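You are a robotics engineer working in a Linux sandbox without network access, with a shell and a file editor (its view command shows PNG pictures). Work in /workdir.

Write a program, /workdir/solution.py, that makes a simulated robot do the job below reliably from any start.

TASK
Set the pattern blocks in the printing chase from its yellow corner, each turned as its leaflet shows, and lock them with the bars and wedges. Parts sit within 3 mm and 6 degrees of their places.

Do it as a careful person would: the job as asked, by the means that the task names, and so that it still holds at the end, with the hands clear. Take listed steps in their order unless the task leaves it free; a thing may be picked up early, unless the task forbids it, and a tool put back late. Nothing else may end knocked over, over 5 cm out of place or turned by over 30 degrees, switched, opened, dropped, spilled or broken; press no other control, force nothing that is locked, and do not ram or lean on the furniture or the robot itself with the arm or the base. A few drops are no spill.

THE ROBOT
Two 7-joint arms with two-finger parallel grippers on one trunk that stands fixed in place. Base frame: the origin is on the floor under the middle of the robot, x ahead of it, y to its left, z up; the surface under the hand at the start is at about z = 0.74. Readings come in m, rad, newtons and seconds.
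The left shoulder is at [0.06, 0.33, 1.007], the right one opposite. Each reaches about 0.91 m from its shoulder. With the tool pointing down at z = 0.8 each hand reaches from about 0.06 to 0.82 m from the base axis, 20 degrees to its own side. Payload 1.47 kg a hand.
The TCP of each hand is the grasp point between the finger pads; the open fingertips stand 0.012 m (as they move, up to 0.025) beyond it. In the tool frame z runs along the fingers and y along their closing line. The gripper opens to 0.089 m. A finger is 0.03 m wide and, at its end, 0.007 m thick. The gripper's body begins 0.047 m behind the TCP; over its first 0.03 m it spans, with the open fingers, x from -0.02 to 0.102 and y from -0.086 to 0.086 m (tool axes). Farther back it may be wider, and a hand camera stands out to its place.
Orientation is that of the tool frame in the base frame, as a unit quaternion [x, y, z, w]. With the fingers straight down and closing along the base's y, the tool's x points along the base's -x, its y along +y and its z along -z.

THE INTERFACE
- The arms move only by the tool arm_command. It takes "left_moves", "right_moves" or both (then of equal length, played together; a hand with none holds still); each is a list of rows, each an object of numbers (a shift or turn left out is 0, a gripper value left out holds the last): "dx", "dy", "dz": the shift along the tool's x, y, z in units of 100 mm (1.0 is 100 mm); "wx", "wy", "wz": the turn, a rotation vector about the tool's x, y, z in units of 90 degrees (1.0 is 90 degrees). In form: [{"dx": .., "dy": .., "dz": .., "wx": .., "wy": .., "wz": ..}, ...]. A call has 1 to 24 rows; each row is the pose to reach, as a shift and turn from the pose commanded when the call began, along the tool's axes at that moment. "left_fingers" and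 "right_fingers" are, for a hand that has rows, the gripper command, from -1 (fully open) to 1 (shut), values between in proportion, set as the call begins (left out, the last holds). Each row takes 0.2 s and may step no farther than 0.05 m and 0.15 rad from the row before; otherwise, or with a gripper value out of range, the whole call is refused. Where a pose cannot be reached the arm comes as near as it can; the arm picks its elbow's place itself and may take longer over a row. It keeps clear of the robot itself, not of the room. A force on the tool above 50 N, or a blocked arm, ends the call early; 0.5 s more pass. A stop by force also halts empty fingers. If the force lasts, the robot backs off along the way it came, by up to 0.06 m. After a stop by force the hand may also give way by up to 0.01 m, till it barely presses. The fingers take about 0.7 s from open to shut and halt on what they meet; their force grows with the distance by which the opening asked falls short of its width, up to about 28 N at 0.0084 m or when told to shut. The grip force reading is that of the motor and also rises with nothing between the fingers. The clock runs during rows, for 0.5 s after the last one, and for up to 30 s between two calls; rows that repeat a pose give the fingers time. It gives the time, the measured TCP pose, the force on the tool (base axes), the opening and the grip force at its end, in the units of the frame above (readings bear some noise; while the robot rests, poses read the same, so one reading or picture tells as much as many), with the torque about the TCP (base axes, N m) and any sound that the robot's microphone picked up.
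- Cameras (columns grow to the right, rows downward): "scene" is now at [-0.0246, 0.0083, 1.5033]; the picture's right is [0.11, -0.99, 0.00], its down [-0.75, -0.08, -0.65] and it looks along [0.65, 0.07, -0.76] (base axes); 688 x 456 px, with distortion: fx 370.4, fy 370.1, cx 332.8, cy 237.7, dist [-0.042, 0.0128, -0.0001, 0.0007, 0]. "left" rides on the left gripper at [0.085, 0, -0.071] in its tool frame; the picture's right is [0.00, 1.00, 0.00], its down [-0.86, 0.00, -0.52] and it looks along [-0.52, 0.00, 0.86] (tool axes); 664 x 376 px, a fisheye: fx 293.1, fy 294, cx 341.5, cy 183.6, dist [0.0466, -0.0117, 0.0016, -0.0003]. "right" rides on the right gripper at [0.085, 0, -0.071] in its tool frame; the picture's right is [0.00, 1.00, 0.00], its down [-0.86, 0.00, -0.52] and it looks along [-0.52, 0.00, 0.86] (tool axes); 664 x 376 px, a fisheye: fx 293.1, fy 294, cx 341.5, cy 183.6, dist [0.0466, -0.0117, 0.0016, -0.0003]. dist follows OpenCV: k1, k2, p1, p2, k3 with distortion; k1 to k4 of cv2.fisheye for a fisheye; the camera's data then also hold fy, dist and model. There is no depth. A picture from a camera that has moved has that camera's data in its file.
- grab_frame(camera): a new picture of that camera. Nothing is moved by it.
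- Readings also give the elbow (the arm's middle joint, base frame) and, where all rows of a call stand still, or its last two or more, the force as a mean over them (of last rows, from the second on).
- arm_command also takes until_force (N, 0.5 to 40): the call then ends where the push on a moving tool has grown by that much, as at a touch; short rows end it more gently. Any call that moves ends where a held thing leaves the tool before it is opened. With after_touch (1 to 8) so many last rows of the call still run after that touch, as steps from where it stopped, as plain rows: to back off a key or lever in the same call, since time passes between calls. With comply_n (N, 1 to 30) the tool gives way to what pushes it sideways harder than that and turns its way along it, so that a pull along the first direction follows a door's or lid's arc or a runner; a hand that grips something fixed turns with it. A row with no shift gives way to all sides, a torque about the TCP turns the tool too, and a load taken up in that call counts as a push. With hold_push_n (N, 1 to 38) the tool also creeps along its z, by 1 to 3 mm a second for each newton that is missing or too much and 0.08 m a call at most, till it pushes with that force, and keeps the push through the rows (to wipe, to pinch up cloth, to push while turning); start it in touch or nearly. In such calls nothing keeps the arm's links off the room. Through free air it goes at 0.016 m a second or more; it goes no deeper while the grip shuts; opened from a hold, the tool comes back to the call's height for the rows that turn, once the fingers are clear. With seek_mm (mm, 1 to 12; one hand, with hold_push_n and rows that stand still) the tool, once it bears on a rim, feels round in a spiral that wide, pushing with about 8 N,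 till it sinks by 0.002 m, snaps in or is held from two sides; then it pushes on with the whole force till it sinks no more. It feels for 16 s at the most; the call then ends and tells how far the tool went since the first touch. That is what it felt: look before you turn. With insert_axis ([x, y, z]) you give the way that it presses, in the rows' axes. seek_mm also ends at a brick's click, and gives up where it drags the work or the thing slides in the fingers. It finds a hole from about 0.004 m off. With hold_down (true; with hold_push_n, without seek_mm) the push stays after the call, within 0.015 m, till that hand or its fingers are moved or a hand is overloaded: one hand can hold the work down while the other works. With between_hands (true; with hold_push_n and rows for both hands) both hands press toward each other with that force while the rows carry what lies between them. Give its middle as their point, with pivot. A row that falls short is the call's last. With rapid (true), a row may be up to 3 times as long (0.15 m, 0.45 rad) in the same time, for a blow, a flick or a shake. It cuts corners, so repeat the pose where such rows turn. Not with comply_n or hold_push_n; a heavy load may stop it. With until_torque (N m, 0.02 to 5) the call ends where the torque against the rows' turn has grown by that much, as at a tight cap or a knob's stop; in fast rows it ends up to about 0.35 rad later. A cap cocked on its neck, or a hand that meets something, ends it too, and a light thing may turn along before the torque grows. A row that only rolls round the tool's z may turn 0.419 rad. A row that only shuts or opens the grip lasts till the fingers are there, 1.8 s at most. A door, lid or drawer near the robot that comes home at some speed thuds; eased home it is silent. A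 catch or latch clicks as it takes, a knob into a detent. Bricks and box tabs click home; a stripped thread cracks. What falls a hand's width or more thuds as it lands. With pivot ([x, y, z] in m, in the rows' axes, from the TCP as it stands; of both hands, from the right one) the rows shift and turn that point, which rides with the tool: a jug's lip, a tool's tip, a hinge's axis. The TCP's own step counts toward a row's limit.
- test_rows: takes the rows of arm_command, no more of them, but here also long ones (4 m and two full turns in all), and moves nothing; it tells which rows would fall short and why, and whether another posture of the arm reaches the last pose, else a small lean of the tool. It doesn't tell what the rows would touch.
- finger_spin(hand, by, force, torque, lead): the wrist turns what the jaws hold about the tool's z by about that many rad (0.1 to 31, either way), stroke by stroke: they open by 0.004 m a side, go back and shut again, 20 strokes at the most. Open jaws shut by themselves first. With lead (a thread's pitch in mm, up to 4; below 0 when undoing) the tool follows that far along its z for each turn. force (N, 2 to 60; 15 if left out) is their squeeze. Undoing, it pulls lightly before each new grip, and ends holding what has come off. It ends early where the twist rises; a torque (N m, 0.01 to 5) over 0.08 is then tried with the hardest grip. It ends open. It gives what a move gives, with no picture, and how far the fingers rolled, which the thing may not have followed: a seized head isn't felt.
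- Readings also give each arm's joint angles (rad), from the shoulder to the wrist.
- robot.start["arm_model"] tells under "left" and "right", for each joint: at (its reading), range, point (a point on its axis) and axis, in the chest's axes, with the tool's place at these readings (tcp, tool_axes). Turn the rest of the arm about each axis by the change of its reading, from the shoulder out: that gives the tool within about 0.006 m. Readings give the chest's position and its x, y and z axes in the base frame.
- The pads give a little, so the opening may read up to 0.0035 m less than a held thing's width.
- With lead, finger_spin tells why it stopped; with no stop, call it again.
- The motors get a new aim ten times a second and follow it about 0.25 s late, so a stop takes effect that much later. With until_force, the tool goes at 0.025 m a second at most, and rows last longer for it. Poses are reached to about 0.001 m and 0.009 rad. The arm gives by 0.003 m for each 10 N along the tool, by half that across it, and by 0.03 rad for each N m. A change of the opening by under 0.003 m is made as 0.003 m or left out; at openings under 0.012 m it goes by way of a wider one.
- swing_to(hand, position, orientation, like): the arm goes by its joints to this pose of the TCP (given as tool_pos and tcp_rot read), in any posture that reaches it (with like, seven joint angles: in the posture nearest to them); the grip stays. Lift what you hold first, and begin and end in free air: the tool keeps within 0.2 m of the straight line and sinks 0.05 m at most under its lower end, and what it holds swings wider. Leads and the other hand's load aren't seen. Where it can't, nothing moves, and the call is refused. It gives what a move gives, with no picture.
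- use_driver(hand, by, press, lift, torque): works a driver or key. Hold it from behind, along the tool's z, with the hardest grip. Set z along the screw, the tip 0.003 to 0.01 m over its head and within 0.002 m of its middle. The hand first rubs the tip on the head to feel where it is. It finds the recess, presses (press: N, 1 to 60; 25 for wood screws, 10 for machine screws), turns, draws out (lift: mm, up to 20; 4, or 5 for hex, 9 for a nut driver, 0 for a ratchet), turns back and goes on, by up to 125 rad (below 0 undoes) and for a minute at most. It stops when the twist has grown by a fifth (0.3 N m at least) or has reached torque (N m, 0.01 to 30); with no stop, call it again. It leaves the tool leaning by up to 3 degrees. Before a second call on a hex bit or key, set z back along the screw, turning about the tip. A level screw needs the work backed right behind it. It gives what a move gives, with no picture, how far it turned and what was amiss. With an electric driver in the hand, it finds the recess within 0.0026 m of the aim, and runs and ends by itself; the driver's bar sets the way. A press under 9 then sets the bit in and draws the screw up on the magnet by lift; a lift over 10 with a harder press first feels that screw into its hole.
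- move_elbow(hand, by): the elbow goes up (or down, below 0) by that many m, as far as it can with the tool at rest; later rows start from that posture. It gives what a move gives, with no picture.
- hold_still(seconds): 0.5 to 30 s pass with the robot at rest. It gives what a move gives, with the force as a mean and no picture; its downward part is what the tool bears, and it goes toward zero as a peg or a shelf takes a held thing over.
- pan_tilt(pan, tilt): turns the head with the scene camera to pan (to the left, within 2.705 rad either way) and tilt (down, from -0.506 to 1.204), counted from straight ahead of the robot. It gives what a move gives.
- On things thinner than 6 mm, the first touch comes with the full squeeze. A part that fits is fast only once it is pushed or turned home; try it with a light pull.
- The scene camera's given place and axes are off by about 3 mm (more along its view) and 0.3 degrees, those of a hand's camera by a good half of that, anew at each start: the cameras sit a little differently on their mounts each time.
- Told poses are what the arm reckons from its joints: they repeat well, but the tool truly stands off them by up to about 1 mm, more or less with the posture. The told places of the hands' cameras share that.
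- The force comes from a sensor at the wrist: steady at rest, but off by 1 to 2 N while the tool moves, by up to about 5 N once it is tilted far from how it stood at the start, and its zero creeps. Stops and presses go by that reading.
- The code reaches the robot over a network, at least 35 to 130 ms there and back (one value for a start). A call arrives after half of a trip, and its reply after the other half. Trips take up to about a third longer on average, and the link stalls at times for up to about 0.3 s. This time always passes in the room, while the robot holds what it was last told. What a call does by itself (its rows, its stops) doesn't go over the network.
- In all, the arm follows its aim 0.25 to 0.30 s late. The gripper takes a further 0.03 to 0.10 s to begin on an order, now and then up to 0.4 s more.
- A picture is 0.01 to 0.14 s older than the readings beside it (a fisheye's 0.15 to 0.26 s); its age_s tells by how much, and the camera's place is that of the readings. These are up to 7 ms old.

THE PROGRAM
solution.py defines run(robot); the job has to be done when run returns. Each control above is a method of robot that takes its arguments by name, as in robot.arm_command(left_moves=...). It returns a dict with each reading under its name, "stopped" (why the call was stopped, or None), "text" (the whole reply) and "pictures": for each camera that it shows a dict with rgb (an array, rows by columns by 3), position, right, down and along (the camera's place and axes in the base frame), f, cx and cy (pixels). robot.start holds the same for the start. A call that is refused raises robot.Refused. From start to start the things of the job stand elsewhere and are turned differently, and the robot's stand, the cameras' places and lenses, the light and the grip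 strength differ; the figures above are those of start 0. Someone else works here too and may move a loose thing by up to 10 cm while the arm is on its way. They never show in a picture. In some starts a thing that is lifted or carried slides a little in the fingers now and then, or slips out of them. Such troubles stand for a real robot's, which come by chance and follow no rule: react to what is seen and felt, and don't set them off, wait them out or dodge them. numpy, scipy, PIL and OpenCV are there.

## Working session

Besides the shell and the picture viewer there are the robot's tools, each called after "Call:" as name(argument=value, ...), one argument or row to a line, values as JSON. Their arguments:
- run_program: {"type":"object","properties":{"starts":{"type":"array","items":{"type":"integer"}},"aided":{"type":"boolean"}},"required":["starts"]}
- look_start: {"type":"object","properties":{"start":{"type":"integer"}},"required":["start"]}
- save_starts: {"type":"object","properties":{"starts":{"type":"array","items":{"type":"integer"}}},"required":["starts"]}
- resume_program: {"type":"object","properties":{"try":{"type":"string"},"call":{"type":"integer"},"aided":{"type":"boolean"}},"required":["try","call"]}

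Start 0 reads:
time: 0.0
left_tool_pos: [0.3725, 0.1203, 1.0836]
left_tcp_rot: [-0.001, 1.0, 0.0, -0.001]
left_ft_force: [0.0, 0.0, 0.0]
left_wrist_torque: [0.0, 0.0, 0.0]
left_opening: 0.0888
left_finger_force: 0.0
left_joint angles: [1.059, -0.375, -0.379, 2.049, -0.136, 1.445, -2.419]
left_elbow: [0.047, 0.393, 1.298]
right_tool_pos: [0.4132, -0.2084, 1.0653]
right_tcp_rot: [0.0, 1.0, 0.0, 0.0]
right_ft_force: [0.0, 0.0, 0.0]
right_wrist_torque: [0.0, 0.0, 0.0]
right_opening: 0.0888
right_finger_force: 0.1
right_joint angles: [1.388, -0.576, -0.799, 2.096, -0.403, 1.478, -2.426]
right_elbow: [0.0739, -0.463, 1.273]
chest position: [-0.0001, 0.0001, 1.007]
chest axes: [[1.0, 0.0, 0.0], [0.0, 1.0, 0.0], [0.0, 0.0, 1.0]]
head pan, tilt: [0.106, 0.857]
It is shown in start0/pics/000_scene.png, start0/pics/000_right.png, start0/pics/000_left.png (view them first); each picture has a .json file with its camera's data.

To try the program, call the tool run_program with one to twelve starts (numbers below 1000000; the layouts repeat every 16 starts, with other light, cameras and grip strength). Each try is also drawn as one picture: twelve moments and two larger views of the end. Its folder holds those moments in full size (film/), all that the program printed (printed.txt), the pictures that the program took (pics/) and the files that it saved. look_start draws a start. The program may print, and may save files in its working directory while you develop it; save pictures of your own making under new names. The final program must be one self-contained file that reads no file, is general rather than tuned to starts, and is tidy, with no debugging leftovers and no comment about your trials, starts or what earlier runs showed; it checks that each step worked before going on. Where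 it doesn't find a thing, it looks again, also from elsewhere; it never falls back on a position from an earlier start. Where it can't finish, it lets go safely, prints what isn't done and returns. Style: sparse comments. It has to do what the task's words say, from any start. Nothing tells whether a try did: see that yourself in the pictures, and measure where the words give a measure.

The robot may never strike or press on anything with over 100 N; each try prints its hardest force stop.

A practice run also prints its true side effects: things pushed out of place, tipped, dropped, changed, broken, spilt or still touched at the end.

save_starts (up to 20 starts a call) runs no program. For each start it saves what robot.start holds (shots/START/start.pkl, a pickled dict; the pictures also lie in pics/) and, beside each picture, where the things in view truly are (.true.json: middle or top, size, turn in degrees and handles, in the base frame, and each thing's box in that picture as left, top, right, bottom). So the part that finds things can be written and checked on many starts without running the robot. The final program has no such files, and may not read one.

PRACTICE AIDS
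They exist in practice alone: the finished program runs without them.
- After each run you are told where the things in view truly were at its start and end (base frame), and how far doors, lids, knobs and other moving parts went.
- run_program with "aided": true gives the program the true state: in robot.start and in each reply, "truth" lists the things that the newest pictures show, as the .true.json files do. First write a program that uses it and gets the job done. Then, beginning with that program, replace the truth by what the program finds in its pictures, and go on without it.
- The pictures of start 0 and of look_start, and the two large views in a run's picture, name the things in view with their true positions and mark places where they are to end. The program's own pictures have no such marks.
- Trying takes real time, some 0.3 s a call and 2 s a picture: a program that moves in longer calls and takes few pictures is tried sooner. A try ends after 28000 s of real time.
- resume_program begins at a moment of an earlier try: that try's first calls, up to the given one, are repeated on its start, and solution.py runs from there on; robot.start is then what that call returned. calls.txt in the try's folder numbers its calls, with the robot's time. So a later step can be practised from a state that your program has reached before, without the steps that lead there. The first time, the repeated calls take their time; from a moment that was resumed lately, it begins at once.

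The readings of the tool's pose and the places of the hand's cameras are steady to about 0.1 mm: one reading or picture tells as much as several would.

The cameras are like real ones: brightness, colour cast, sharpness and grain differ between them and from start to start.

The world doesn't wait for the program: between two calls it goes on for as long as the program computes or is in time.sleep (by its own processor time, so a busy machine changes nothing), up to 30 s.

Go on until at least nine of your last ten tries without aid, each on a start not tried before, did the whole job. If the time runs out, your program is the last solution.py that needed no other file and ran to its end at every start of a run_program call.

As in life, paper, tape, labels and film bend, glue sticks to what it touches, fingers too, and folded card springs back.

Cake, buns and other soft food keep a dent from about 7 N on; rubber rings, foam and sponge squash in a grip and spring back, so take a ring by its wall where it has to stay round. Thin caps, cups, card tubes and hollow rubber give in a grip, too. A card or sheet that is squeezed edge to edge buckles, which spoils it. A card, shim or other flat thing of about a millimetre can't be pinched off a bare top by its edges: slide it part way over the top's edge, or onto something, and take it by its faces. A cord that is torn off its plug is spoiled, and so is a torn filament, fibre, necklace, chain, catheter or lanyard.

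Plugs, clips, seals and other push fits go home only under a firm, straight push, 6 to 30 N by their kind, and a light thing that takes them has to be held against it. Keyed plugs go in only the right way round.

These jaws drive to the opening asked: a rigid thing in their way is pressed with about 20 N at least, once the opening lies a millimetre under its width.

```bash
cd /workdir; ls -laR . | head -50; cat start0/pics/*.json; nproc; python3 -c "import cv2, numpy, scipy; print(cv2.__version__, numpy.__version__, scipy.__version__)"
```

```text
.:
total 16
drwxr-xr-x  4 agent agent 4096 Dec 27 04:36 .
drwxr-xr-x 22 root  root  4096 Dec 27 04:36 ..
drwxr-xr-x  2 agent agent 4096 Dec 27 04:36 pics
drwxr-xr-x  3 agent agent 4096 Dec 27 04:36 start0

./pics:
total 8
drwxr-xr-x 2 agent agent 4096 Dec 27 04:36 .
drwxr-xr-x 4 agent agent 4096 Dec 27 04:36 ..

./start0:
total 12
drwxr-xr-x 3 agent agent 4096 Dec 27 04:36 .
drwxr-xr-x 4 agent agent 4096 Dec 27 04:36 ..
drwxr-xr-x 2 agent agent 4096 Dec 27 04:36 pics

./start0/pics:
total 1228
drwxr-xr-x 2 agent agent   4096 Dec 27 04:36 .
drwxr-xr-x 3 agent agent   4096 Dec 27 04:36 ..
-rw-r--r-- 1 agent agent    274 Jan  1  1970 000_left.json
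-rw-r--r-- 1 agent agent 320597 Jan  1  1970 000_left.png
-rw-r--r-- 1 agent agent    274 Jan  1  1970 000_right.json
-rw-r--r-- 1 agent agent 383711 Jan  1  1970 000_right.png
-rw-r--r-- 1 agent agent    276 Jan  1  1970 000_scene.json
-rw-r--r-- 1 agent agent 526367 Jan  1  1970 000_scene.png
{"position": [0.2873, 0.1204, 1.1542], "right": [-0.0002, 1.0, -0.0008], "down": [0.8567, 0.0006, 0.5158], "along": [0.5159, -0.0006, -0.8567], "f": 293.1, "cx": 341.5, "cy": 183.6, "fy": 294.0, "dist": [0.0466, -0.0117, 0.0016, -0.0003], "model": "fisheye", "age_s": 0.178}{"position": [0.3283, -0.2084, 1.1369], "right": [0.0015, 1.0, -0.001], "down": [0.8556, -0.0007, 0.5176], "along": [0.5176, -0.0017, -0.8556], "f": 293.1, "cx": 341.5, "cy": 183.6, "fy": 294.0, "dist": [0.0466, -0.0117, 0.0016, -0.0003], "model": "fisheye", "age_s": 0.175}{"position": [-0.0246, 0.0083, 1.5033], "right": [0.107, -0.9943, 0.0], "down": [-0.7516, -0.0809, -0.6547], "along": [0.6509, 0.0701, -0.7559], "f": 370.4, "cx": 332.8, "cy": 237.7, "fy": 370.1, "dist": [-0.042, 0.0128, -0.0001, 0.0007, 0], "model": "radial", "age_s": 0.108}2
4.12.0 2.3.5 1.16.1
```

View /workdir/start0/pics/000_scene.png

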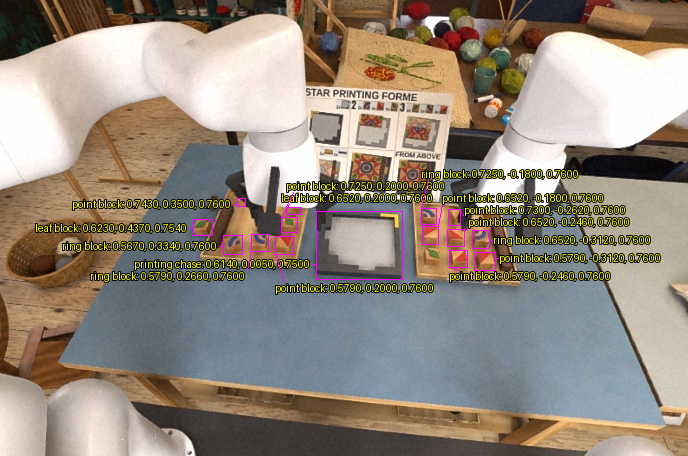

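View /workdir/start0/pics/000_right.png

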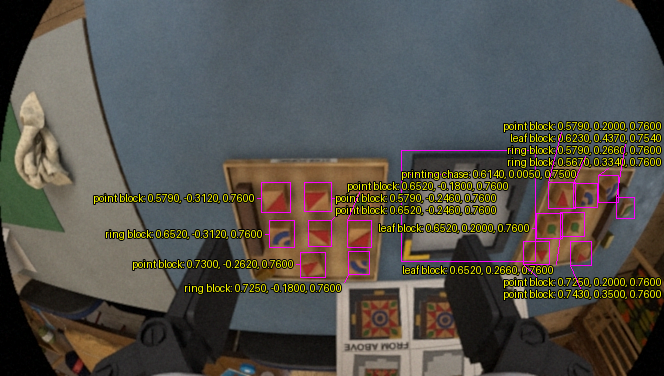

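View /workdir/start0/pics/000_left.png

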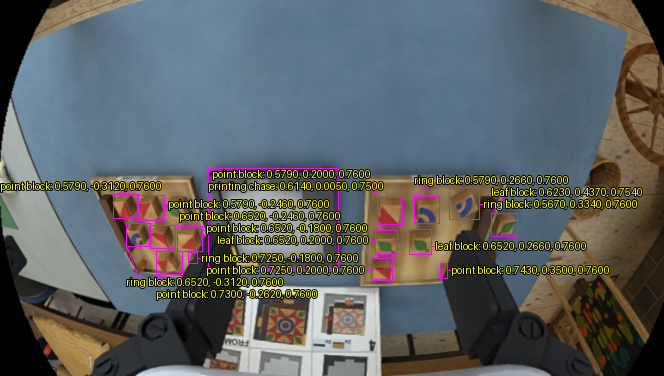

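Call:
save_starts(
  starts=[0,1,2,3,4,5,6,7,8,9,10,11,12,13,14,15],
)

```text
shots/0: start.pkl, pics/000_scene.true.json, pics/000_right.true.json, pics/000_left.true.json
shots/1: start.pkl, pics/000_scene.true.json, pics/000_right.true.json, pics/000_left.true.json
shots/2: start.pkl, pics/000_scene.true.json, pics/000_right.true.json, pics/000_left.true.json
shots/3: start.pkl, pics/000_scene.true.json, pics/000_right.true.json, pics/000_left.true.json
shots/4: start.pkl, pics/000_scene.true.json, pics/000_right.true.json, pics/000_left.true.json
shots/5: start.pkl, pics/000_scene.true.json, pics/000_right.true.json, pics/000_left.true.json
shots/6: start.pkl, pics/000_scene.true.json, pics/000_right.true.json, pics/000_left.true.json
shots/7: start.pkl, pics/000_scene.true.json, pics/000_right.true.json, pics/000_left.true.json
shots/8: start.pkl, pics/000_scene.true.json, pics/000_right.true.json, pics/000_left.true.json
shots/9: start.pkl, pics/000_scene.true.json, pics/000_right.true.json, pics/000_left.true.json
shots/10: start.pkl, pics/000_scene.true.json, pics/000_right.true.json, pics/000_left.true.json
shots/11: start.pkl, pics/000_scene.true.json, pics/000_right.true.json, pics/000_left.true.json
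shots/12: start.pkl, pics/000_scene.true.json, pics/000_right.true.json, pics/000_left.true.json
shots/13: start.pkl, pics/000_scene.true.json, pics/000_right.true.json, pics/000_left.true.json
shots/14: start.pkl, pics/000_scene.true.json, pics/000_right.true.json, pics/000_left.true.json
shots/15: start.pkl, pics/000_scene.true.json, pics/000_right.true.json, pics/000_left.true.json
```

```bash
cd /workdir; ls -R shots/0; cat shots/0/pics/000_scene.true.json; echo; cat shots/0/pics/000_left.true.json; echo; python3 -c "
import pickle
d=pickle.load(open('shots/0/start.pkl','rb'))
for k,v in d.items():
    if k=='pictures':
        for c,p in v.items(): print(c,{a:(b if a!='rgb' else b.shape) for a,b in p.items()})
    else: print(k,v)
"
```

```text
shots/0:
pics
start.pkl

shots/0/pics:
000_left.json
000_left.png
000_left.true.json
000_right.json
000_right.png
000_right.true.json
000_scene.json
000_scene.png
000_scene.true.json
{"time_s": 0.0, "things": [{"name": "printing chase", "centre": [0.614, 0.005, 0.75], "size": [0.208, 0.208, 0.02], "yaw": -179.0, "tilt": 0, "foot_top_z": [0.74, 0.76], "box": [316, 211, 402, 279]}, {"name": "leaf block", "centre": [0.652, 0.2, 0.76], "size": [0.036, 0.036, 0.028], "yaw": -176.0, "tilt": 0, "foot_top_z": [0.746, 0.774], "box": [281, 217, 297, 232]}, {"name": "point block", "centre": [0.652, -0.246, 0.76], "size": [0.036, 0.036, 0.028], "yaw": -89.0, "tilt": 0, "foot_top_z": [0.746, 0.774], "box": [447, 229, 464, 246]}, {"name": "point block", "centre": [0.579, -0.246, 0.76], "size": [0.036, 0.036, 0.028], "yaw": 3.0, "tilt": 0, "foot_top_z": [0.746, 0.774], "box": [449, 250, 467, 267]}, {"name": "leaf block", "centre": [0.652, 0.266, 0.76], "size": [0.036, 0.036, 0.028], "yaw": -175.0, "tilt": 0, "foot_top_z": [0.746, 0.774]},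 {"name": "point block", "centre": [0.652, -0.18, 0.76], "size": [0.036, 0.036, 0.028], "yaw": 176.0, "tilt": 0, "foot_top_z": [0.746, 0.774], "box": [422, 226, 438, 244]}, {"name": "ring block", "centre": [0.567, 0.334, 0.76], "size": [0.036, 0.036, 0.028], "yaw": 34.0, "tilt": 0, "foot_top_z": [0.746, 0.774], "box": [223, 235, 242, 254]}, {"name": "ring block", "centre": [0.579, 0.266, 0.76], "size": [0.036, 0.036, 0.028], "yaw": 95.0, "tilt": 0, "foot_top_z": [0.746, 0.774], "box": [251, 234, 268, 251]}, {"name": "point block", "centre": [0.579, -0.312, 0.76], "size": [0.036, 0.036, 0.028], "yaw": -176.0, "tilt": 0, "foot_top_z": [0.746, 0.774], "box": [474, 252, 495, 270]}, {"name": "point block", "centre": [0.725, 0.2, 0.76], "size": [0.036, 0.036, 0.028], "yaw": -92.0, "tilt": 0, "foot_top_z": [0.746, 0.774], "box": [286, 207, 301, 214]}, {"name": "ring block", "centre": [0.725, -0.18, 0.76], "size": [0.036, 0.036, 0.028], "yaw": -90.0, "tilt": 0, "foot_top_z": [0.746, 0.774], "box": [421, 208, 436, 224]}, {"name": "ring block", "centre": [0.652, -0.312, 0.76], "size": [0.036, 0.036, 0.028], "yaw": 178.0, "tilt": 0, "foot_top_z": [0.746, 0.774], "box": [472, 230, 489, 248]}, {"name": "point block", "centre": [0.743, 0.35, 0.76], "size": [0.036, 0.036, 0.028], "yaw": 106.0, "tilt": 0, "foot_top_z": [0.746, 0.774], "box": [237, 198, 245, 206]}, {"name": "leaf block", "centre": [0.623, 0.437, 0.754], "size": [0.036, 0.036, 0.028], "yaw": 93.0, "tilt": 0, "foot_top_z": [0.74, 0.768], "box": [193, 219, 212, 235]}, {"name": "point block", "centre": [0.579, 0.2, 0.76], "size": [0.036, 0.036, 0.028], "yaw": 86.0, "tilt": 0, "foot_top_z": [0.746, 0.774], "box": [275, 236, 293, 254]}, {"name": "point block", "centre": [0.73, -0.262, 0.76], "size": [0.036, 0.036, 0.028], "yaw":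 16.0, "tilt": 0, "foot_top_z": [0.746, 0.774], "box": [448, 209, 460, 225]}]}
{"time_s": 0.0, "things": [{"name": "printing chase", "centre": [0.614, 0.005, 0.75], "size": [0.208, 0.208, 0.02], "yaw": -179.0, "tilt": 0, "foot_top_z": [0.74, 0.76], "box": [208, 168, 338, 268]}, {"name": "leaf block", "centre": [0.652, 0.2, 0.76], "size": [0.036, 0.036, 0.028], "yaw": -176.0, "tilt": 0, "foot_top_z": [0.746, 0.774], "box": [375, 230, 397, 254]}, {"name": "point block", "centre": [0.652, -0.246, 0.76], "size": [0.036, 0.036, 0.028], "yaw": -89.0, "tilt": 0, "foot_top_z": [0.746, 0.774], "box": [150, 225, 175, 248]}, {"name": "point block", "centre": [0.579, -0.246, 0.76], "size": [0.036, 0.036, 0.028], "yaw": 3.0, "tilt": 0, "foot_top_z": [0.746, 0.774], "box": [137, 195, 164, 220]}, {"name": "leaf block", "centre": [0.652, 0.266, 0.76], "size": [0.036, 0.036, 0.028], "yaw": -175.0, "tilt": 0, "foot_top_z": [0.746, 0.774], "box": [409, 229, 431, 254]}, {"name": "point block", "centre": [0.652, -0.18, 0.76], "size": [0.036, 0.036, 0.028], "yaw": 176.0, "tilt": 0, "foot_top_z": [0.746, 0.774], "box": [177, 226, 202, 251]}, {"name": "ring block", "centre": [0.567, 0.334, 0.76], "size": [0.036, 0.036, 0.028], "yaw": 34.0, "tilt": 0, "foot_top_z": [0.746, 0.774], "box": [449, 187, 479, 219]}, {"name": "ring block", "centre": [0.579, 0.266, 0.76], "size": [0.036, 0.036, 0.028], "yaw": 95.0, "tilt": 0, "foot_top_z": [0.746, 0.774], "box": [414, 196, 439, 223]}, {"name": "point block", "centre": [0.579, -0.312, 0.76], "size": [0.036, 0.036, 0.028], "yaw": -176.0, "tilt": 0, "foot_top_z": [0.746, 0.774], "box": [113, 194, 138, 218]}, {"name": "point block", "centre": [0.725, 0.2, 0.76], "size": [0.036, 0.036, 0.028], "yaw": -92.0, "tilt": 0, "foot_top_z": [0.746, 0.774], "box": [371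, 258, 392, 280]}, {"name": "ring block", "centre": [0.725, -0.18, 0.76], "size": [0.036, 0.036, 0.028], "yaw": -90.0, "tilt": 0, "foot_top_z": [0.746, 0.774], "box": [188, 252, 197, 263]}, {"name": "ring block", "centre": [0.652, -0.312, 0.76], "size": [0.036, 0.036, 0.028], "yaw": 178.0, "tilt": 0, "foot_top_z": [0.746, 0.774], "box": [126, 223, 150, 246]}, {"name": "point block", "centre": [0.743, 0.35, 0.76], "size": [0.036, 0.036, 0.028], "yaw": 106.0, "tilt": 0, "foot_top_z": [0.746, 0.774], "box": [440, 263, 447, 278]}, {"name": "leaf block", "centre": [0.623, 0.437, 0.754], "size": [0.036, 0.036, 0.028], "yaw": 93.0, "tilt": 0, "foot_top_z": [0.74, 0.768], "box": [491, 213, 517, 236]}, {"name": "point block", "centre": [0.579, 0.2, 0.76], "size": [0.036, 0.036, 0.028], "yaw": 86.0, "tilt": 0, "foot_top_z": [0.746, 0.774], "box": [377, 197, 402, 224]}, {"name": "point block", "centre": [0.73, -0.262, 0.76], "size": [0.036, 0.036, 0.028], "yaw": 16.0, "tilt": 0, "foot_top_z": [0.746, 0.774], "box": [156, 251, 182, 274]}]}
stopped None
text time: 0.0
left_tool_pos: [0.3725, 0.1203, 1.0836]
left_tcp_rot: [-0.001, 1.0, 0.0, -0.001]
left_ft_force: [0.0, 0.0, 0.0]
left_wrist_torque: [0.0, 0.0, 0.0]
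left_opening: 0.0888
left_finger_force: 0.0
left_joint angles: [1.059, -0.375, -0.379, 2.049, -0.136, 1.445, -2.419]
left_elbow: [0.047, 0.393, 1.298]
right_tool_pos: [0.4132, -0.2084, 1.0653]
right_tcp_rot: [0.0, 1.0, 0.0, 0.0]
right_ft_force: [0.0, 0.0, 0.0]
right_wrist_torque: [0.0, 0.0, 0.0]
right_opening: 0.0888
right_finger_force: 0.1
right_joint angles: [1.388, -0.576, -0.799, 2.096, -0.403, 1.478, -2.426]
right_elbow: [0.0739, -0.463, 1.273]
chest position: [-0.0001, 0.0001, 1.007]
chest axes: [[1.0, 0.0, 0.0], [0.0, 1.0, 0.0], [0.0, 0.0, 1.0]]
head pan, tilt: [0.106, 0.857]
time 0.0
left_tool_pos [0.3725, 0.1203, 1.0836]
left_tcp_rot [-0.001, 1.0, 0.0, -0.001]
left_ft_force [0.0, 0.0, 0.0]
left_wrist_torque [0.0, 0.0, 0.0]
left_opening 0.0888
left_finger_force 0.0
left_joint angles [1.059, -0.375, -0.379, 2.049, -0.136, 1.445, -2.419]
left_elbow [0.047, 0.393, 1.298]
right_tool_pos [0.4132, -0.2084, 1.0653]
right_tcp_rot [0.0, 1.0, 0.0, 0.0]
right_ft_force [0.0, 0.0, 0.0]
right_wrist_torque [0.0, 0.0, 0.0]
right_opening 0.0888
right_finger_force 0.1
right_joint angles [1.388, -0.576, -0.799, 2.096, -0.403, 1.478, -2.426]
right_elbow [0.0739, -0.463, 1.273]
chest position [-0.0001, 0.0001, 1.007]
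chest axes [[1.0, 0.0, 0.0], [0.0, 1.0, 0.0], [0.0, 0.0, 1.0]]
head pan, tilt [0.106, 0.857]
scene {'position': array([-0.0246,  0.0083,  1.5033]), 'right': array([ 0.107 , -0.9943,  0.    ]), 'down': array([-0.7516, -0.0809, -0.6547]), 'along': array([ 0.6509,  0.0701, -0.7559]), 'f': 370.4, 'cx': 332.8, 'cy': 237.7, 'fy': 370.1, 'dist': array([-0.042 ,  0.0128, -0.0001,  0.0007,  0.    ]), 'model': 'radial', 'age_s': 0.108, 'rgb': (456, 688, 3)}
right {'position': array([ 0.3283, -0.2084,  1.1369]), 'right': array([ 0.0015,  1.    , -0.001 ]), 'down': array([ 8.556e-01, -7.000e-04,  5.176e-01]), 'along': array([ 0.5176, -0.0017, -0.8556]), 'f': 293.1, 'cx': 341.5, 'cy': 183.6, 'fy': 294.0, 'dist': array([ 0.0466, -0.0117,  0.0016, -0.0003]), 'model': 'fisheye', 'age_s': 0.175, 'rgb': (376, 664, 3)}
left {'position': array([0.2873, 0.1204, 1.1542]), 'right': array([-2.e-04,  1.e+00, -8.e-04]), 'down': array([8.567e-01, 6.000e-04, 5.158e-01]), 'along': array([ 5.159e-01, -6.000e-04, -8.567e-01]), 'f': 293.1, 'cx': 341.5, 'cy': 183.6, 'fy': 294.0, 'dist': array([ 0.0466, -0.0117,  0.0016, -0.0003]), 'model': 'fisheye', 'age_s': 0.178, 'rgb': (376, 664, 3)}
arm_model {'left': {'at': [1.05994, -0.37455, -0.37943, 2.04867, -0.13596, 1.44531, -2.4185], 'range': [[-3.05433, 3.05433], [-2.02458, 2.05949], [-3.05433, 3.05433], [-0.05236, 3.15905], [-3.05433, 3.05433], [-1.65806, 3.10669], [-3.05433, 3.05433]], 'point': [[0.06, 0.33, 0.0], [0.06, 0.33, 0.0], [0.0076, 0.4235, 0.2727], [0.0467, 0.3934, 0.2905], [0.316, 0.1705, 0.3234], [0.316, 0.1705, 0.3234], [0.3729, 0.1203, 0.2264]], 'axis': [[0.0, 0.0, -1.0], [0.8723, 0.489, 0.0], [0.1789, -0.3192, -0.9307], [0.6416, 0.7549, -0.1356], [-0.7446, 0.6555, 0.1262], [0.6607, 0.7507, -0.0012], [0.0015, 0.0002, 1.0]], 'slides': [False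, False, False, False, False, False, False], 'tcp': [0.3727, 0.1202, 0.0766], 'tool_axes': [[-1.0, -0.0014, 0.0015], [-0.0014, 1.0, -0.0002], [-0.0015, -0.0002, -1.0]]}, 'right': {'at': [1.38823, -0.57526, -0.79884, 2.09597, -0.403, 1.47812, -2.42513], 'range': [[-3.05433, 3.05433], [-2.02458, 2.05949], [-3.05433, 3.05433], [-0.05236, 3.15905], [-3.05433, 3.05433], [-1.65806, 3.10669], [-3.05433, 3.05433]], 'point': [[0.06, -0.33, 0.0], [0.06, -0.33, 0.0], [0.0311, -0.4868, 0.2458], [0.0736, -0.4634, 0.2658], [0.3558, -0.2581, 0.3051], [0.3558, -0.2581, 0.3051], [0.4132, -0.2082, 0.2081]], 'axis': [[0.0, 0.0, 1.0], [-0.9834, 0.1815, 0.0], [-0.0987, -0.535, 0.839], [-0.5768, 0.7178, 0.3899], [0.7511, 0.6537, -0.0924], [-0.6566, 0.7543, -0.0007], [0.0006, -0.0004, -1.0]], 'slides': [False, False, False, False, False, False, False], 'tcp': [0.4133, -0.2083, 0.0583], 'tool_axes': [[-1.0, 0.0002, -0.0006], [0.0002, 1.0, -0.0004], [0.0006, -0.0004, -1.0]]}}
```

View /workdir/shots/0/pics/000_scene.png

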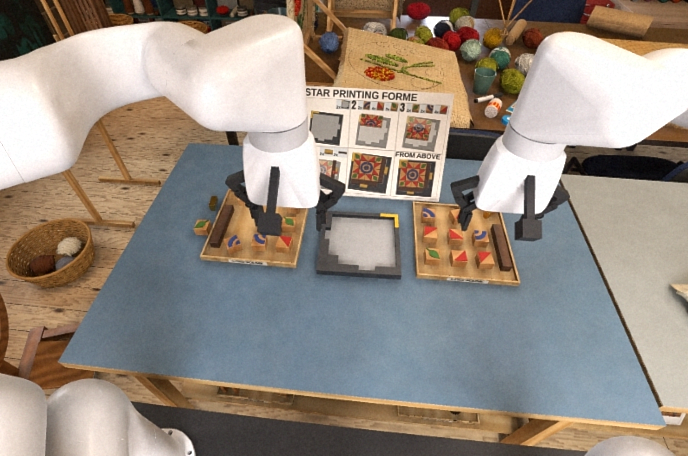

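```bash
cd /workdir; mkdir -p v; python3 -c "
from PIL import Image
for part in range(2):
    W=Image.new('RGB',(1720,1600))
    for k in range(8):
        i=part*8+k
        im=Image.open(f'shots/{i}/pics/000_scene.png').crop((130,80,560,280+0)).resize((860,400),Image.LANCZOS)
        W.paste(im,((k%2)*860,(k//2)*400))
    W.save(f'v/all{part}.png')
"
python3 - <<E
import json,glob,collections
for i in range(16):
    seen={}
    for c in ['scene','left','right']:
        for t in json.load(open(f'/workdir/shots/{i}/pics/000_{c}.true.json'))['things']:
            seen[(t['name'],tuple(t['centre']))]=t
    print(i,collections.Counter(k[0] for k in seen))
    for k,t in seen.items():
        if 'block' not in k[0]: print('   ',t)
E
```

```text
0 Counter({'point block': 8, 'ring block': 4, 'leaf block': 3, 'printing chase': 1})
    {'name': 'printing chase', 'centre': [0.614, 0.005, 0.75], 'size': [0.208, 0.208, 0.02], 'yaw': -179.0, 'tilt': 0, 'foot_top_z': [0.74, 0.76], 'box': [401, 150, 535, 261]}
1 Counter({'point block': 8, 'ring block': 4, 'leaf block': 3, 'printing chase': 1})
    {'name': 'printing chase', 'centre': [0.604, 0.065, 0.75], 'size': [0.208, 0.208, 0.02], 'yaw': 166.0, 'tilt': 0, 'foot_top_z': [0.74, 0.76], 'box': [418, 139, 578, 281]}
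2 Counter({'point block': 8, 'ring block': 4, 'leaf block': 3, 'printing chase': 1})
    {'name': 'printing chase', 'centre': [0.66, 0.051, 0.75], 'size': [0.208, 0.208, 0.02], 'yaw': -178.0, 'tilt': 0, 'foot_top_z': [0.74, 0.76], 'box': [420, 175, 548, 275]}
3 Counter({'point block': 8, 'ring block': 4, 'leaf block': 3, 'printing chase': 1})
    {'name': 'printing chase', 'centre': [0.705, 0.021, 0.75], 'size': [0.208, 0.208, 0.02], 'yaw': -92.0, 'tilt': 0, 'foot_top_z': [0.74, 0.76], 'box': [398, 214, 540, 310]}
4 Counter({'point block': 8, 'ring block': 4, 'leaf block': 3, 'printing chase': 1})
    {'name': 'printing chase', 'centre': [0.603, -0.038, 0.75], 'size': [0.208, 0.208, 0.02], 'yaw': 167.0, 'tilt': 0, 'foot_top_z': [0.74, 0.76], 'box': [448, 81, 613, 249]}
5 Counter({'point block': 8, 'ring block': 4, 'leaf block': 3, 'printing chase': 1})
    {'name': 'printing chase', 'centre': [0.622, 0.056, 0.75], 'size': [0.208, 0.208, 0.02], 'yaw': -89.0, 'tilt': 0, 'foot_top_z': [0.74, 0.76], 'box': [425, 158, 560, 267]}
6 Counter({'point block': 8, 'ring block': 4, 'leaf block': 3, 'printing chase': 1})
    {'name': 'printing chase', 'centre': [0.677, 0.012, 0.75], 'size': [0.208, 0.208, 0.02], 'yaw': -77.0, 'tilt': 0, 'foot_top_z': [0.74, 0.76], 'box': [487, 76, 623, 242]}
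7 Counter({'point block': 8, 'ring block': 4, 'leaf block': 3, 'printing chase': 1})
    {'name': 'printing chase', 'centre': [0.646, -0.031, 0.75], 'size': [0.208, 0.208, 0.02], 'yaw': -93.0, 'tilt': 0, 'foot_top_z': [0.74, 0.76], 'box': [443, 114, 594, 251]}
8 Counter({'point block': 8, 'ring block': 4, 'leaf block': 3, 'printing chase': 1})
    {'name': 'printing chase', 'centre': [0.643, 0.061, 0.75], 'size': [0.208, 0.208, 0.02], 'yaw': 175.0, 'tilt': 0, 'foot_top_z': [0.74, 0.76], 'box': [406, 166, 557, 285]}
9 Counter({'point block': 8, 'ring block': 4, 'leaf block': 3, 'printing chase': 1})
    {'name': 'printing chase', 'centre': [0.623, 0.084, 0.75], 'size': [0.208, 0.208, 0.02], 'yaw': -88.0, 'tilt': 0, 'foot_top_z': [0.74, 0.76], 'box': [446, 166, 580, 276]}
10 Counter({'point block': 8, 'ring block': 4, 'leaf block': 3, 'printing chase': 1})
    {'name': 'printing chase', 'centre': [0.639, 0.06, 0.75], 'size': [0.208, 0.208, 0.02], 'yaw': -97.0, 'tilt': 0, 'foot_top_z': [0.74, 0.76], 'box': [403, 158, 554, 279]}
11 Counter({'point block': 8, 'ring block': 4, 'leaf block': 3, 'printing chase': 1})
    {'name': 'printing chase', 'centre': [0.625, 0.059, 0.75], 'size': [0.208, 0.208, 0.02], 'yaw': -87.0, 'tilt': 0, 'foot_top_z': [0.74, 0.76], 'box': [439, 129, 566, 244]}
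12 Counter({'point block': 8, 'ring block': 4, 'leaf block': 3, 'printing chase': 1})
    {'name': 'printing chase', 'centre': [0.645, 0.125, 0.75], 'size': [0.208, 0.208, 0.02], 'yaw': 3.0, 'tilt': 0, 'foot_top_z': [0.74, 0.76], 'box': [452, 160, 571, 265]}
13 Counter({'point block': 8, 'ring block': 4, 'leaf block': 3, 'printing chase': 1})
    {'name': 'printing chase', 'centre': [0.593, 0.053, 0.75], 'size': [0.208, 0.208, 0.02], 'yaw': 87.0, 'tilt': 0, 'foot_top_z': [0.74, 0.76], 'box': [473, 67, 633, 225]}
14 Counter({'point block': 8, 'ring block': 4, 'leaf block': 3, 'printing chase': 1})
    {'name': 'printing chase', 'centre': [0.601, 0.071, 0.75], 'size': [0.208, 0.208, 0.02], 'yaw': -92.0, 'tilt': 0, 'foot_top_z': [0.74, 0.76], 'box': [441, 138, 597, 271]}
15 Counter({'point block': 8, 'ring block': 4, 'leaf block': 3, 'printing chase': 1})
    {'name': 'printing chase', 'centre': [0.676, 0.006, 0.75], 'size': [0.208, 0.208, 0.02], 'yaw': -98.0, 'tilt': 0, 'foot_top_z': [0.74, 0.76], 'box': [403, 186, 536, 283]}
```

View /workdir/v/all0.png

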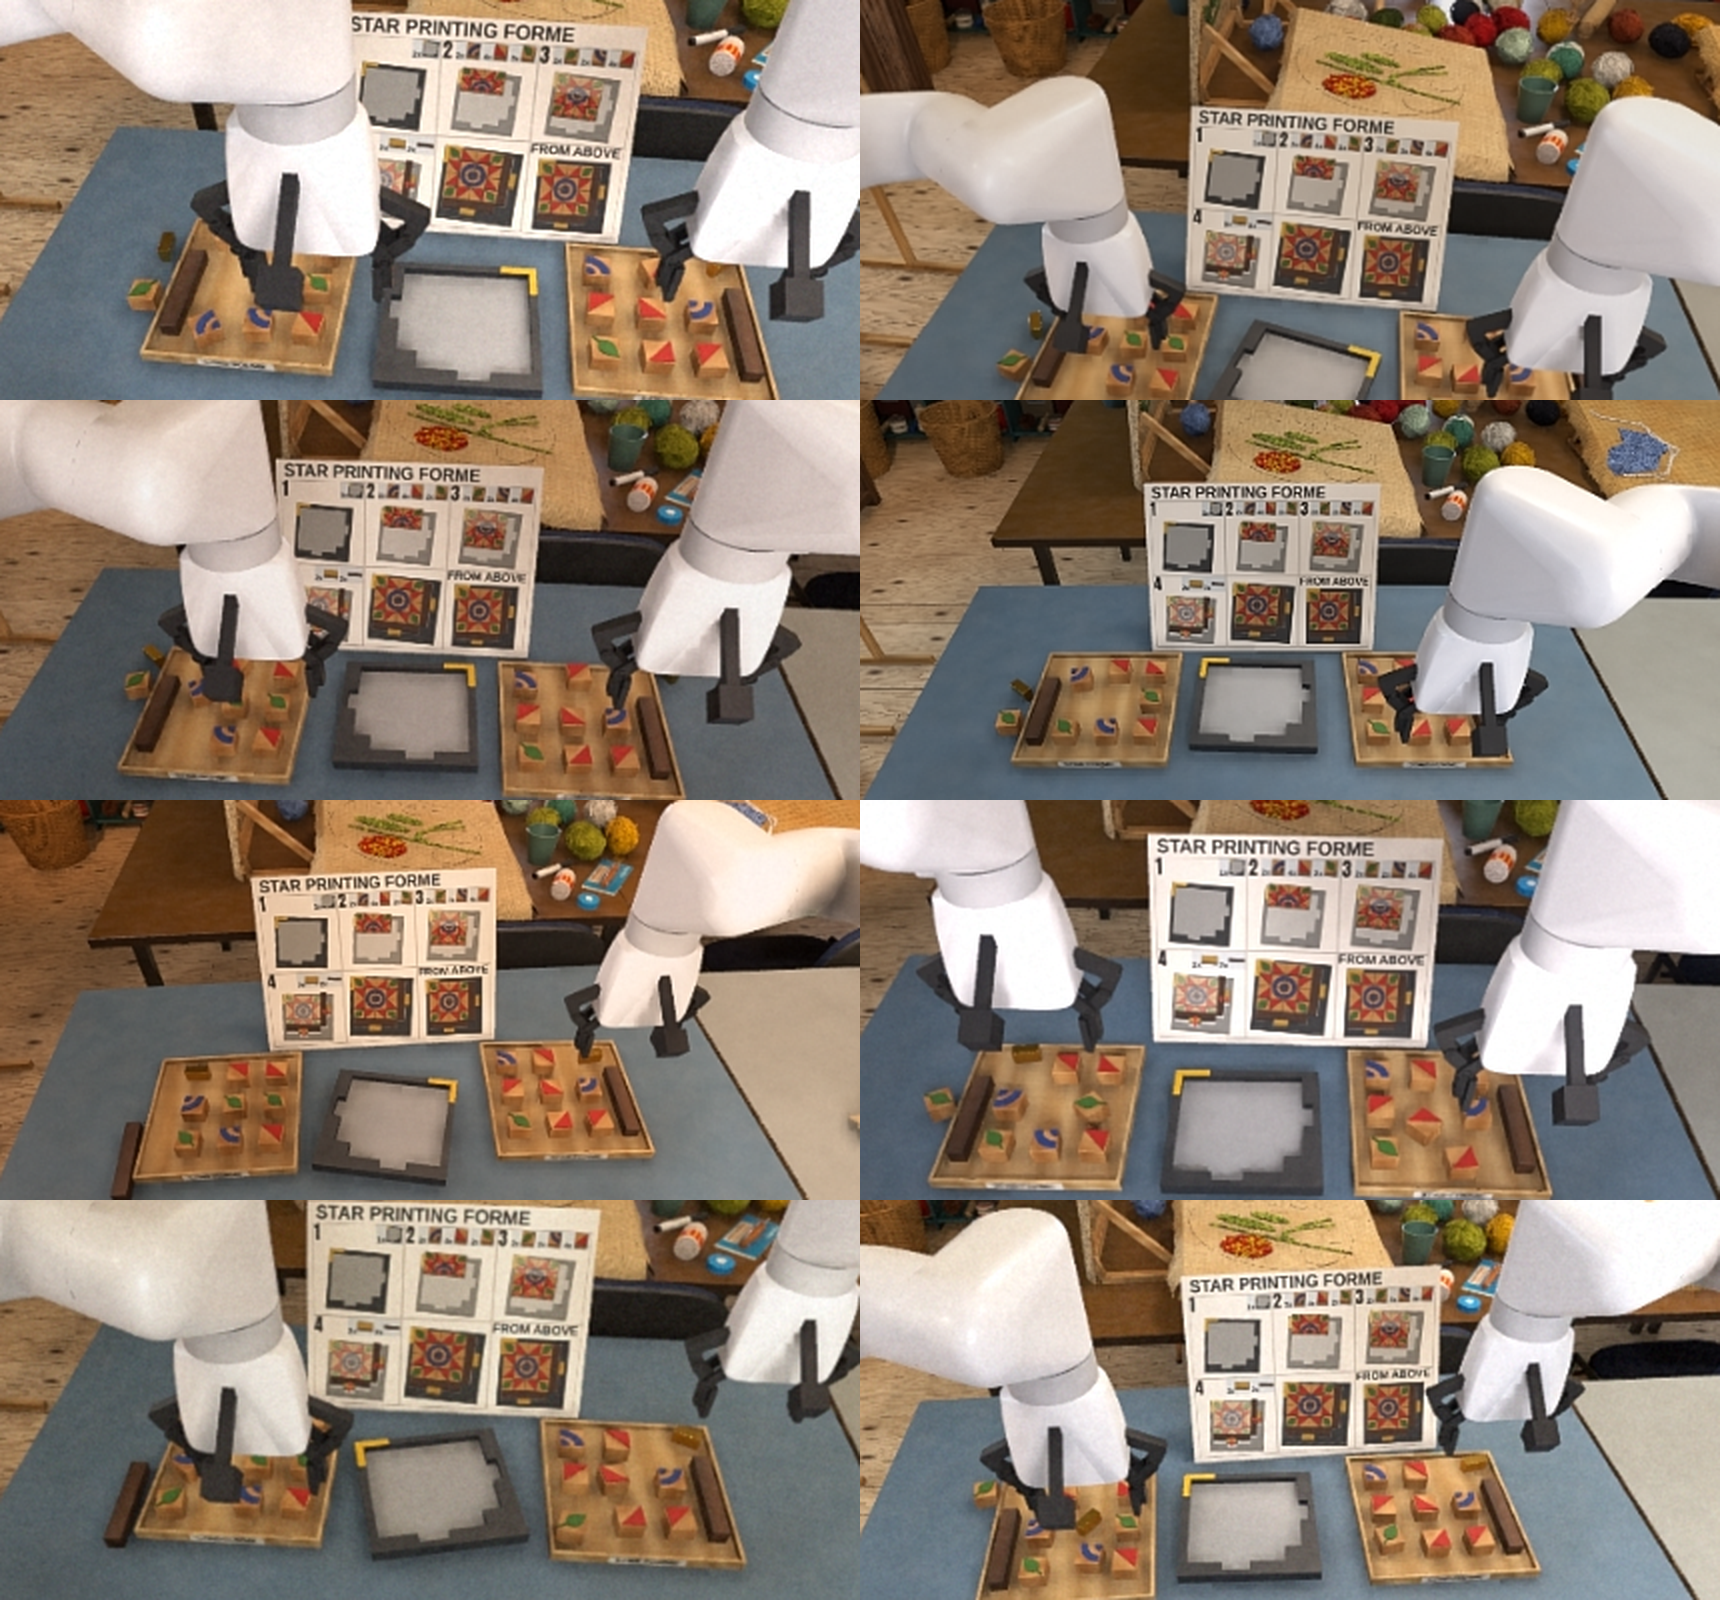

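View /workdir/v/all1.png

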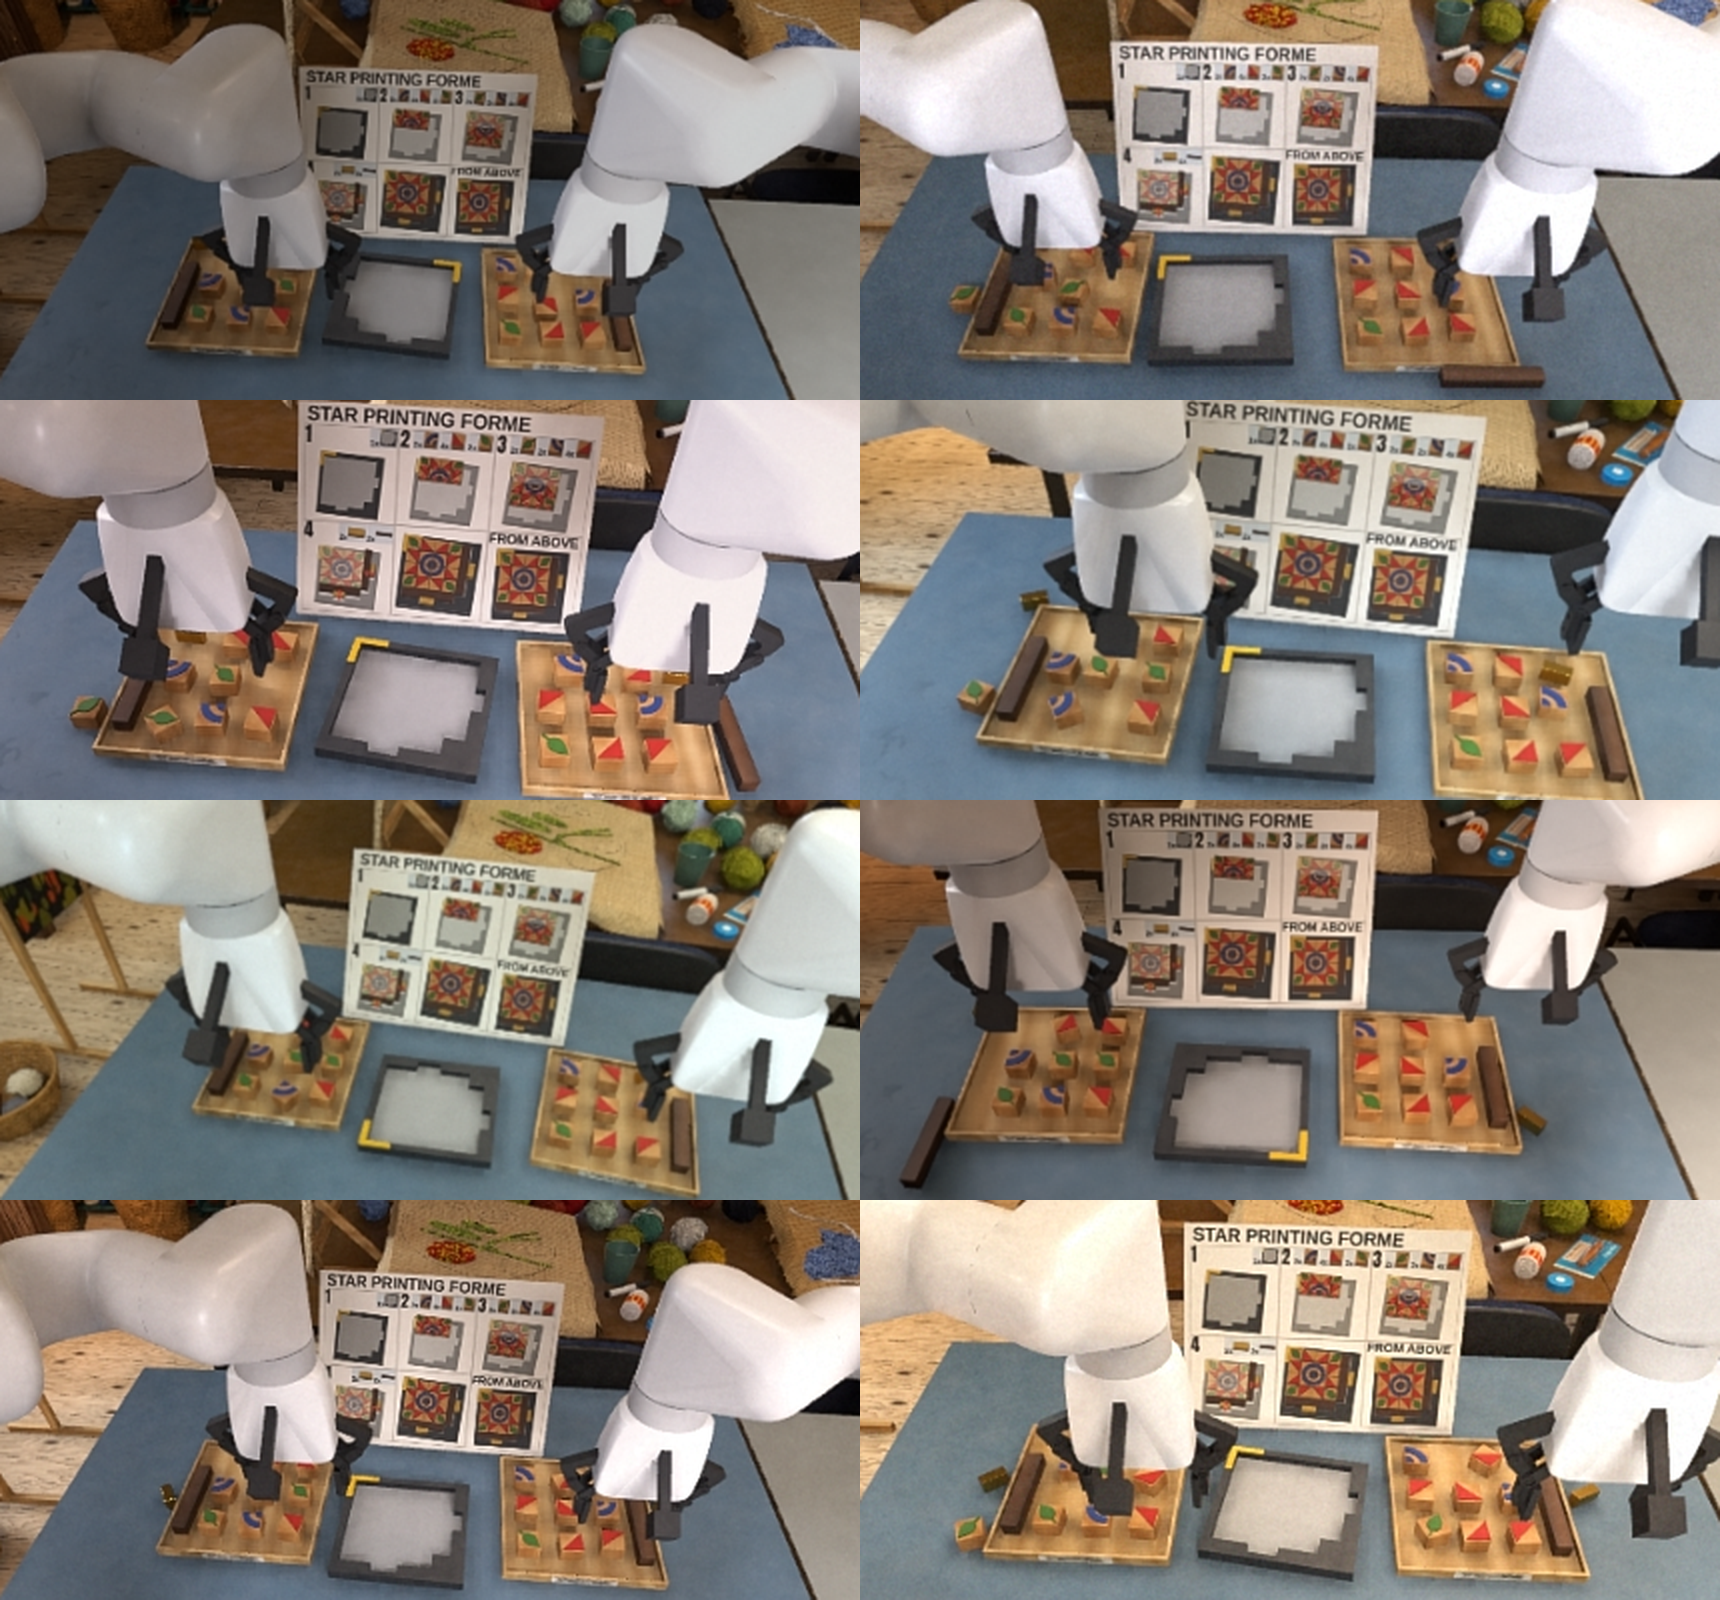

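Call:
look_start(
  start=3,
)

```text
time: 0.0
left_tool_pos: [0.4508, 0.6671, 1.0207]
left_tcp_rot: [0.0, 1.0, 0.0, 0.0]
left_ft_force: [0.0, 0.0, 0.0]
left_wrist_torque: [0.0, 0.0, 0.0]
left_opening: 0.0888
left_finger_force: 0.1
left_joint angles: [-0.489, 0.133, -0.239, 1.73, 0.033, 1.283, 2.405]
left_elbow: [0.1328, 0.3829, 1.2911]
right_tool_pos: [0.419, -0.1973, 1.0103]
right_tcp_rot: [0.0, 1.0, 0.0, 0.001]
right_ft_force: [0.0, 0.0, 0.0]
right_wrist_torque: [0.0, 0.0, 0.0]
right_opening: 0.0888
right_finger_force: 0.1
right_joint angles: [1.403, -0.536, -0.867, 2.22, -0.415, 1.311, -2.419]
right_elbow: [0.0792, -0.4549, 1.2761]
chest position: [-0.0001, -0.0, 1.0072]
chest axes: [[1.0, 0.0, 0.0], [0.0, 1.0, 0.0], [0.0, 0.0, 1.0]]
head pan, tilt: [0.007, 0.82]
pictures: runs/002_start3/pics/000_scene.png, runs/002_start3/pics/000_right.png, runs/002_start3/pics/000_left.png
```

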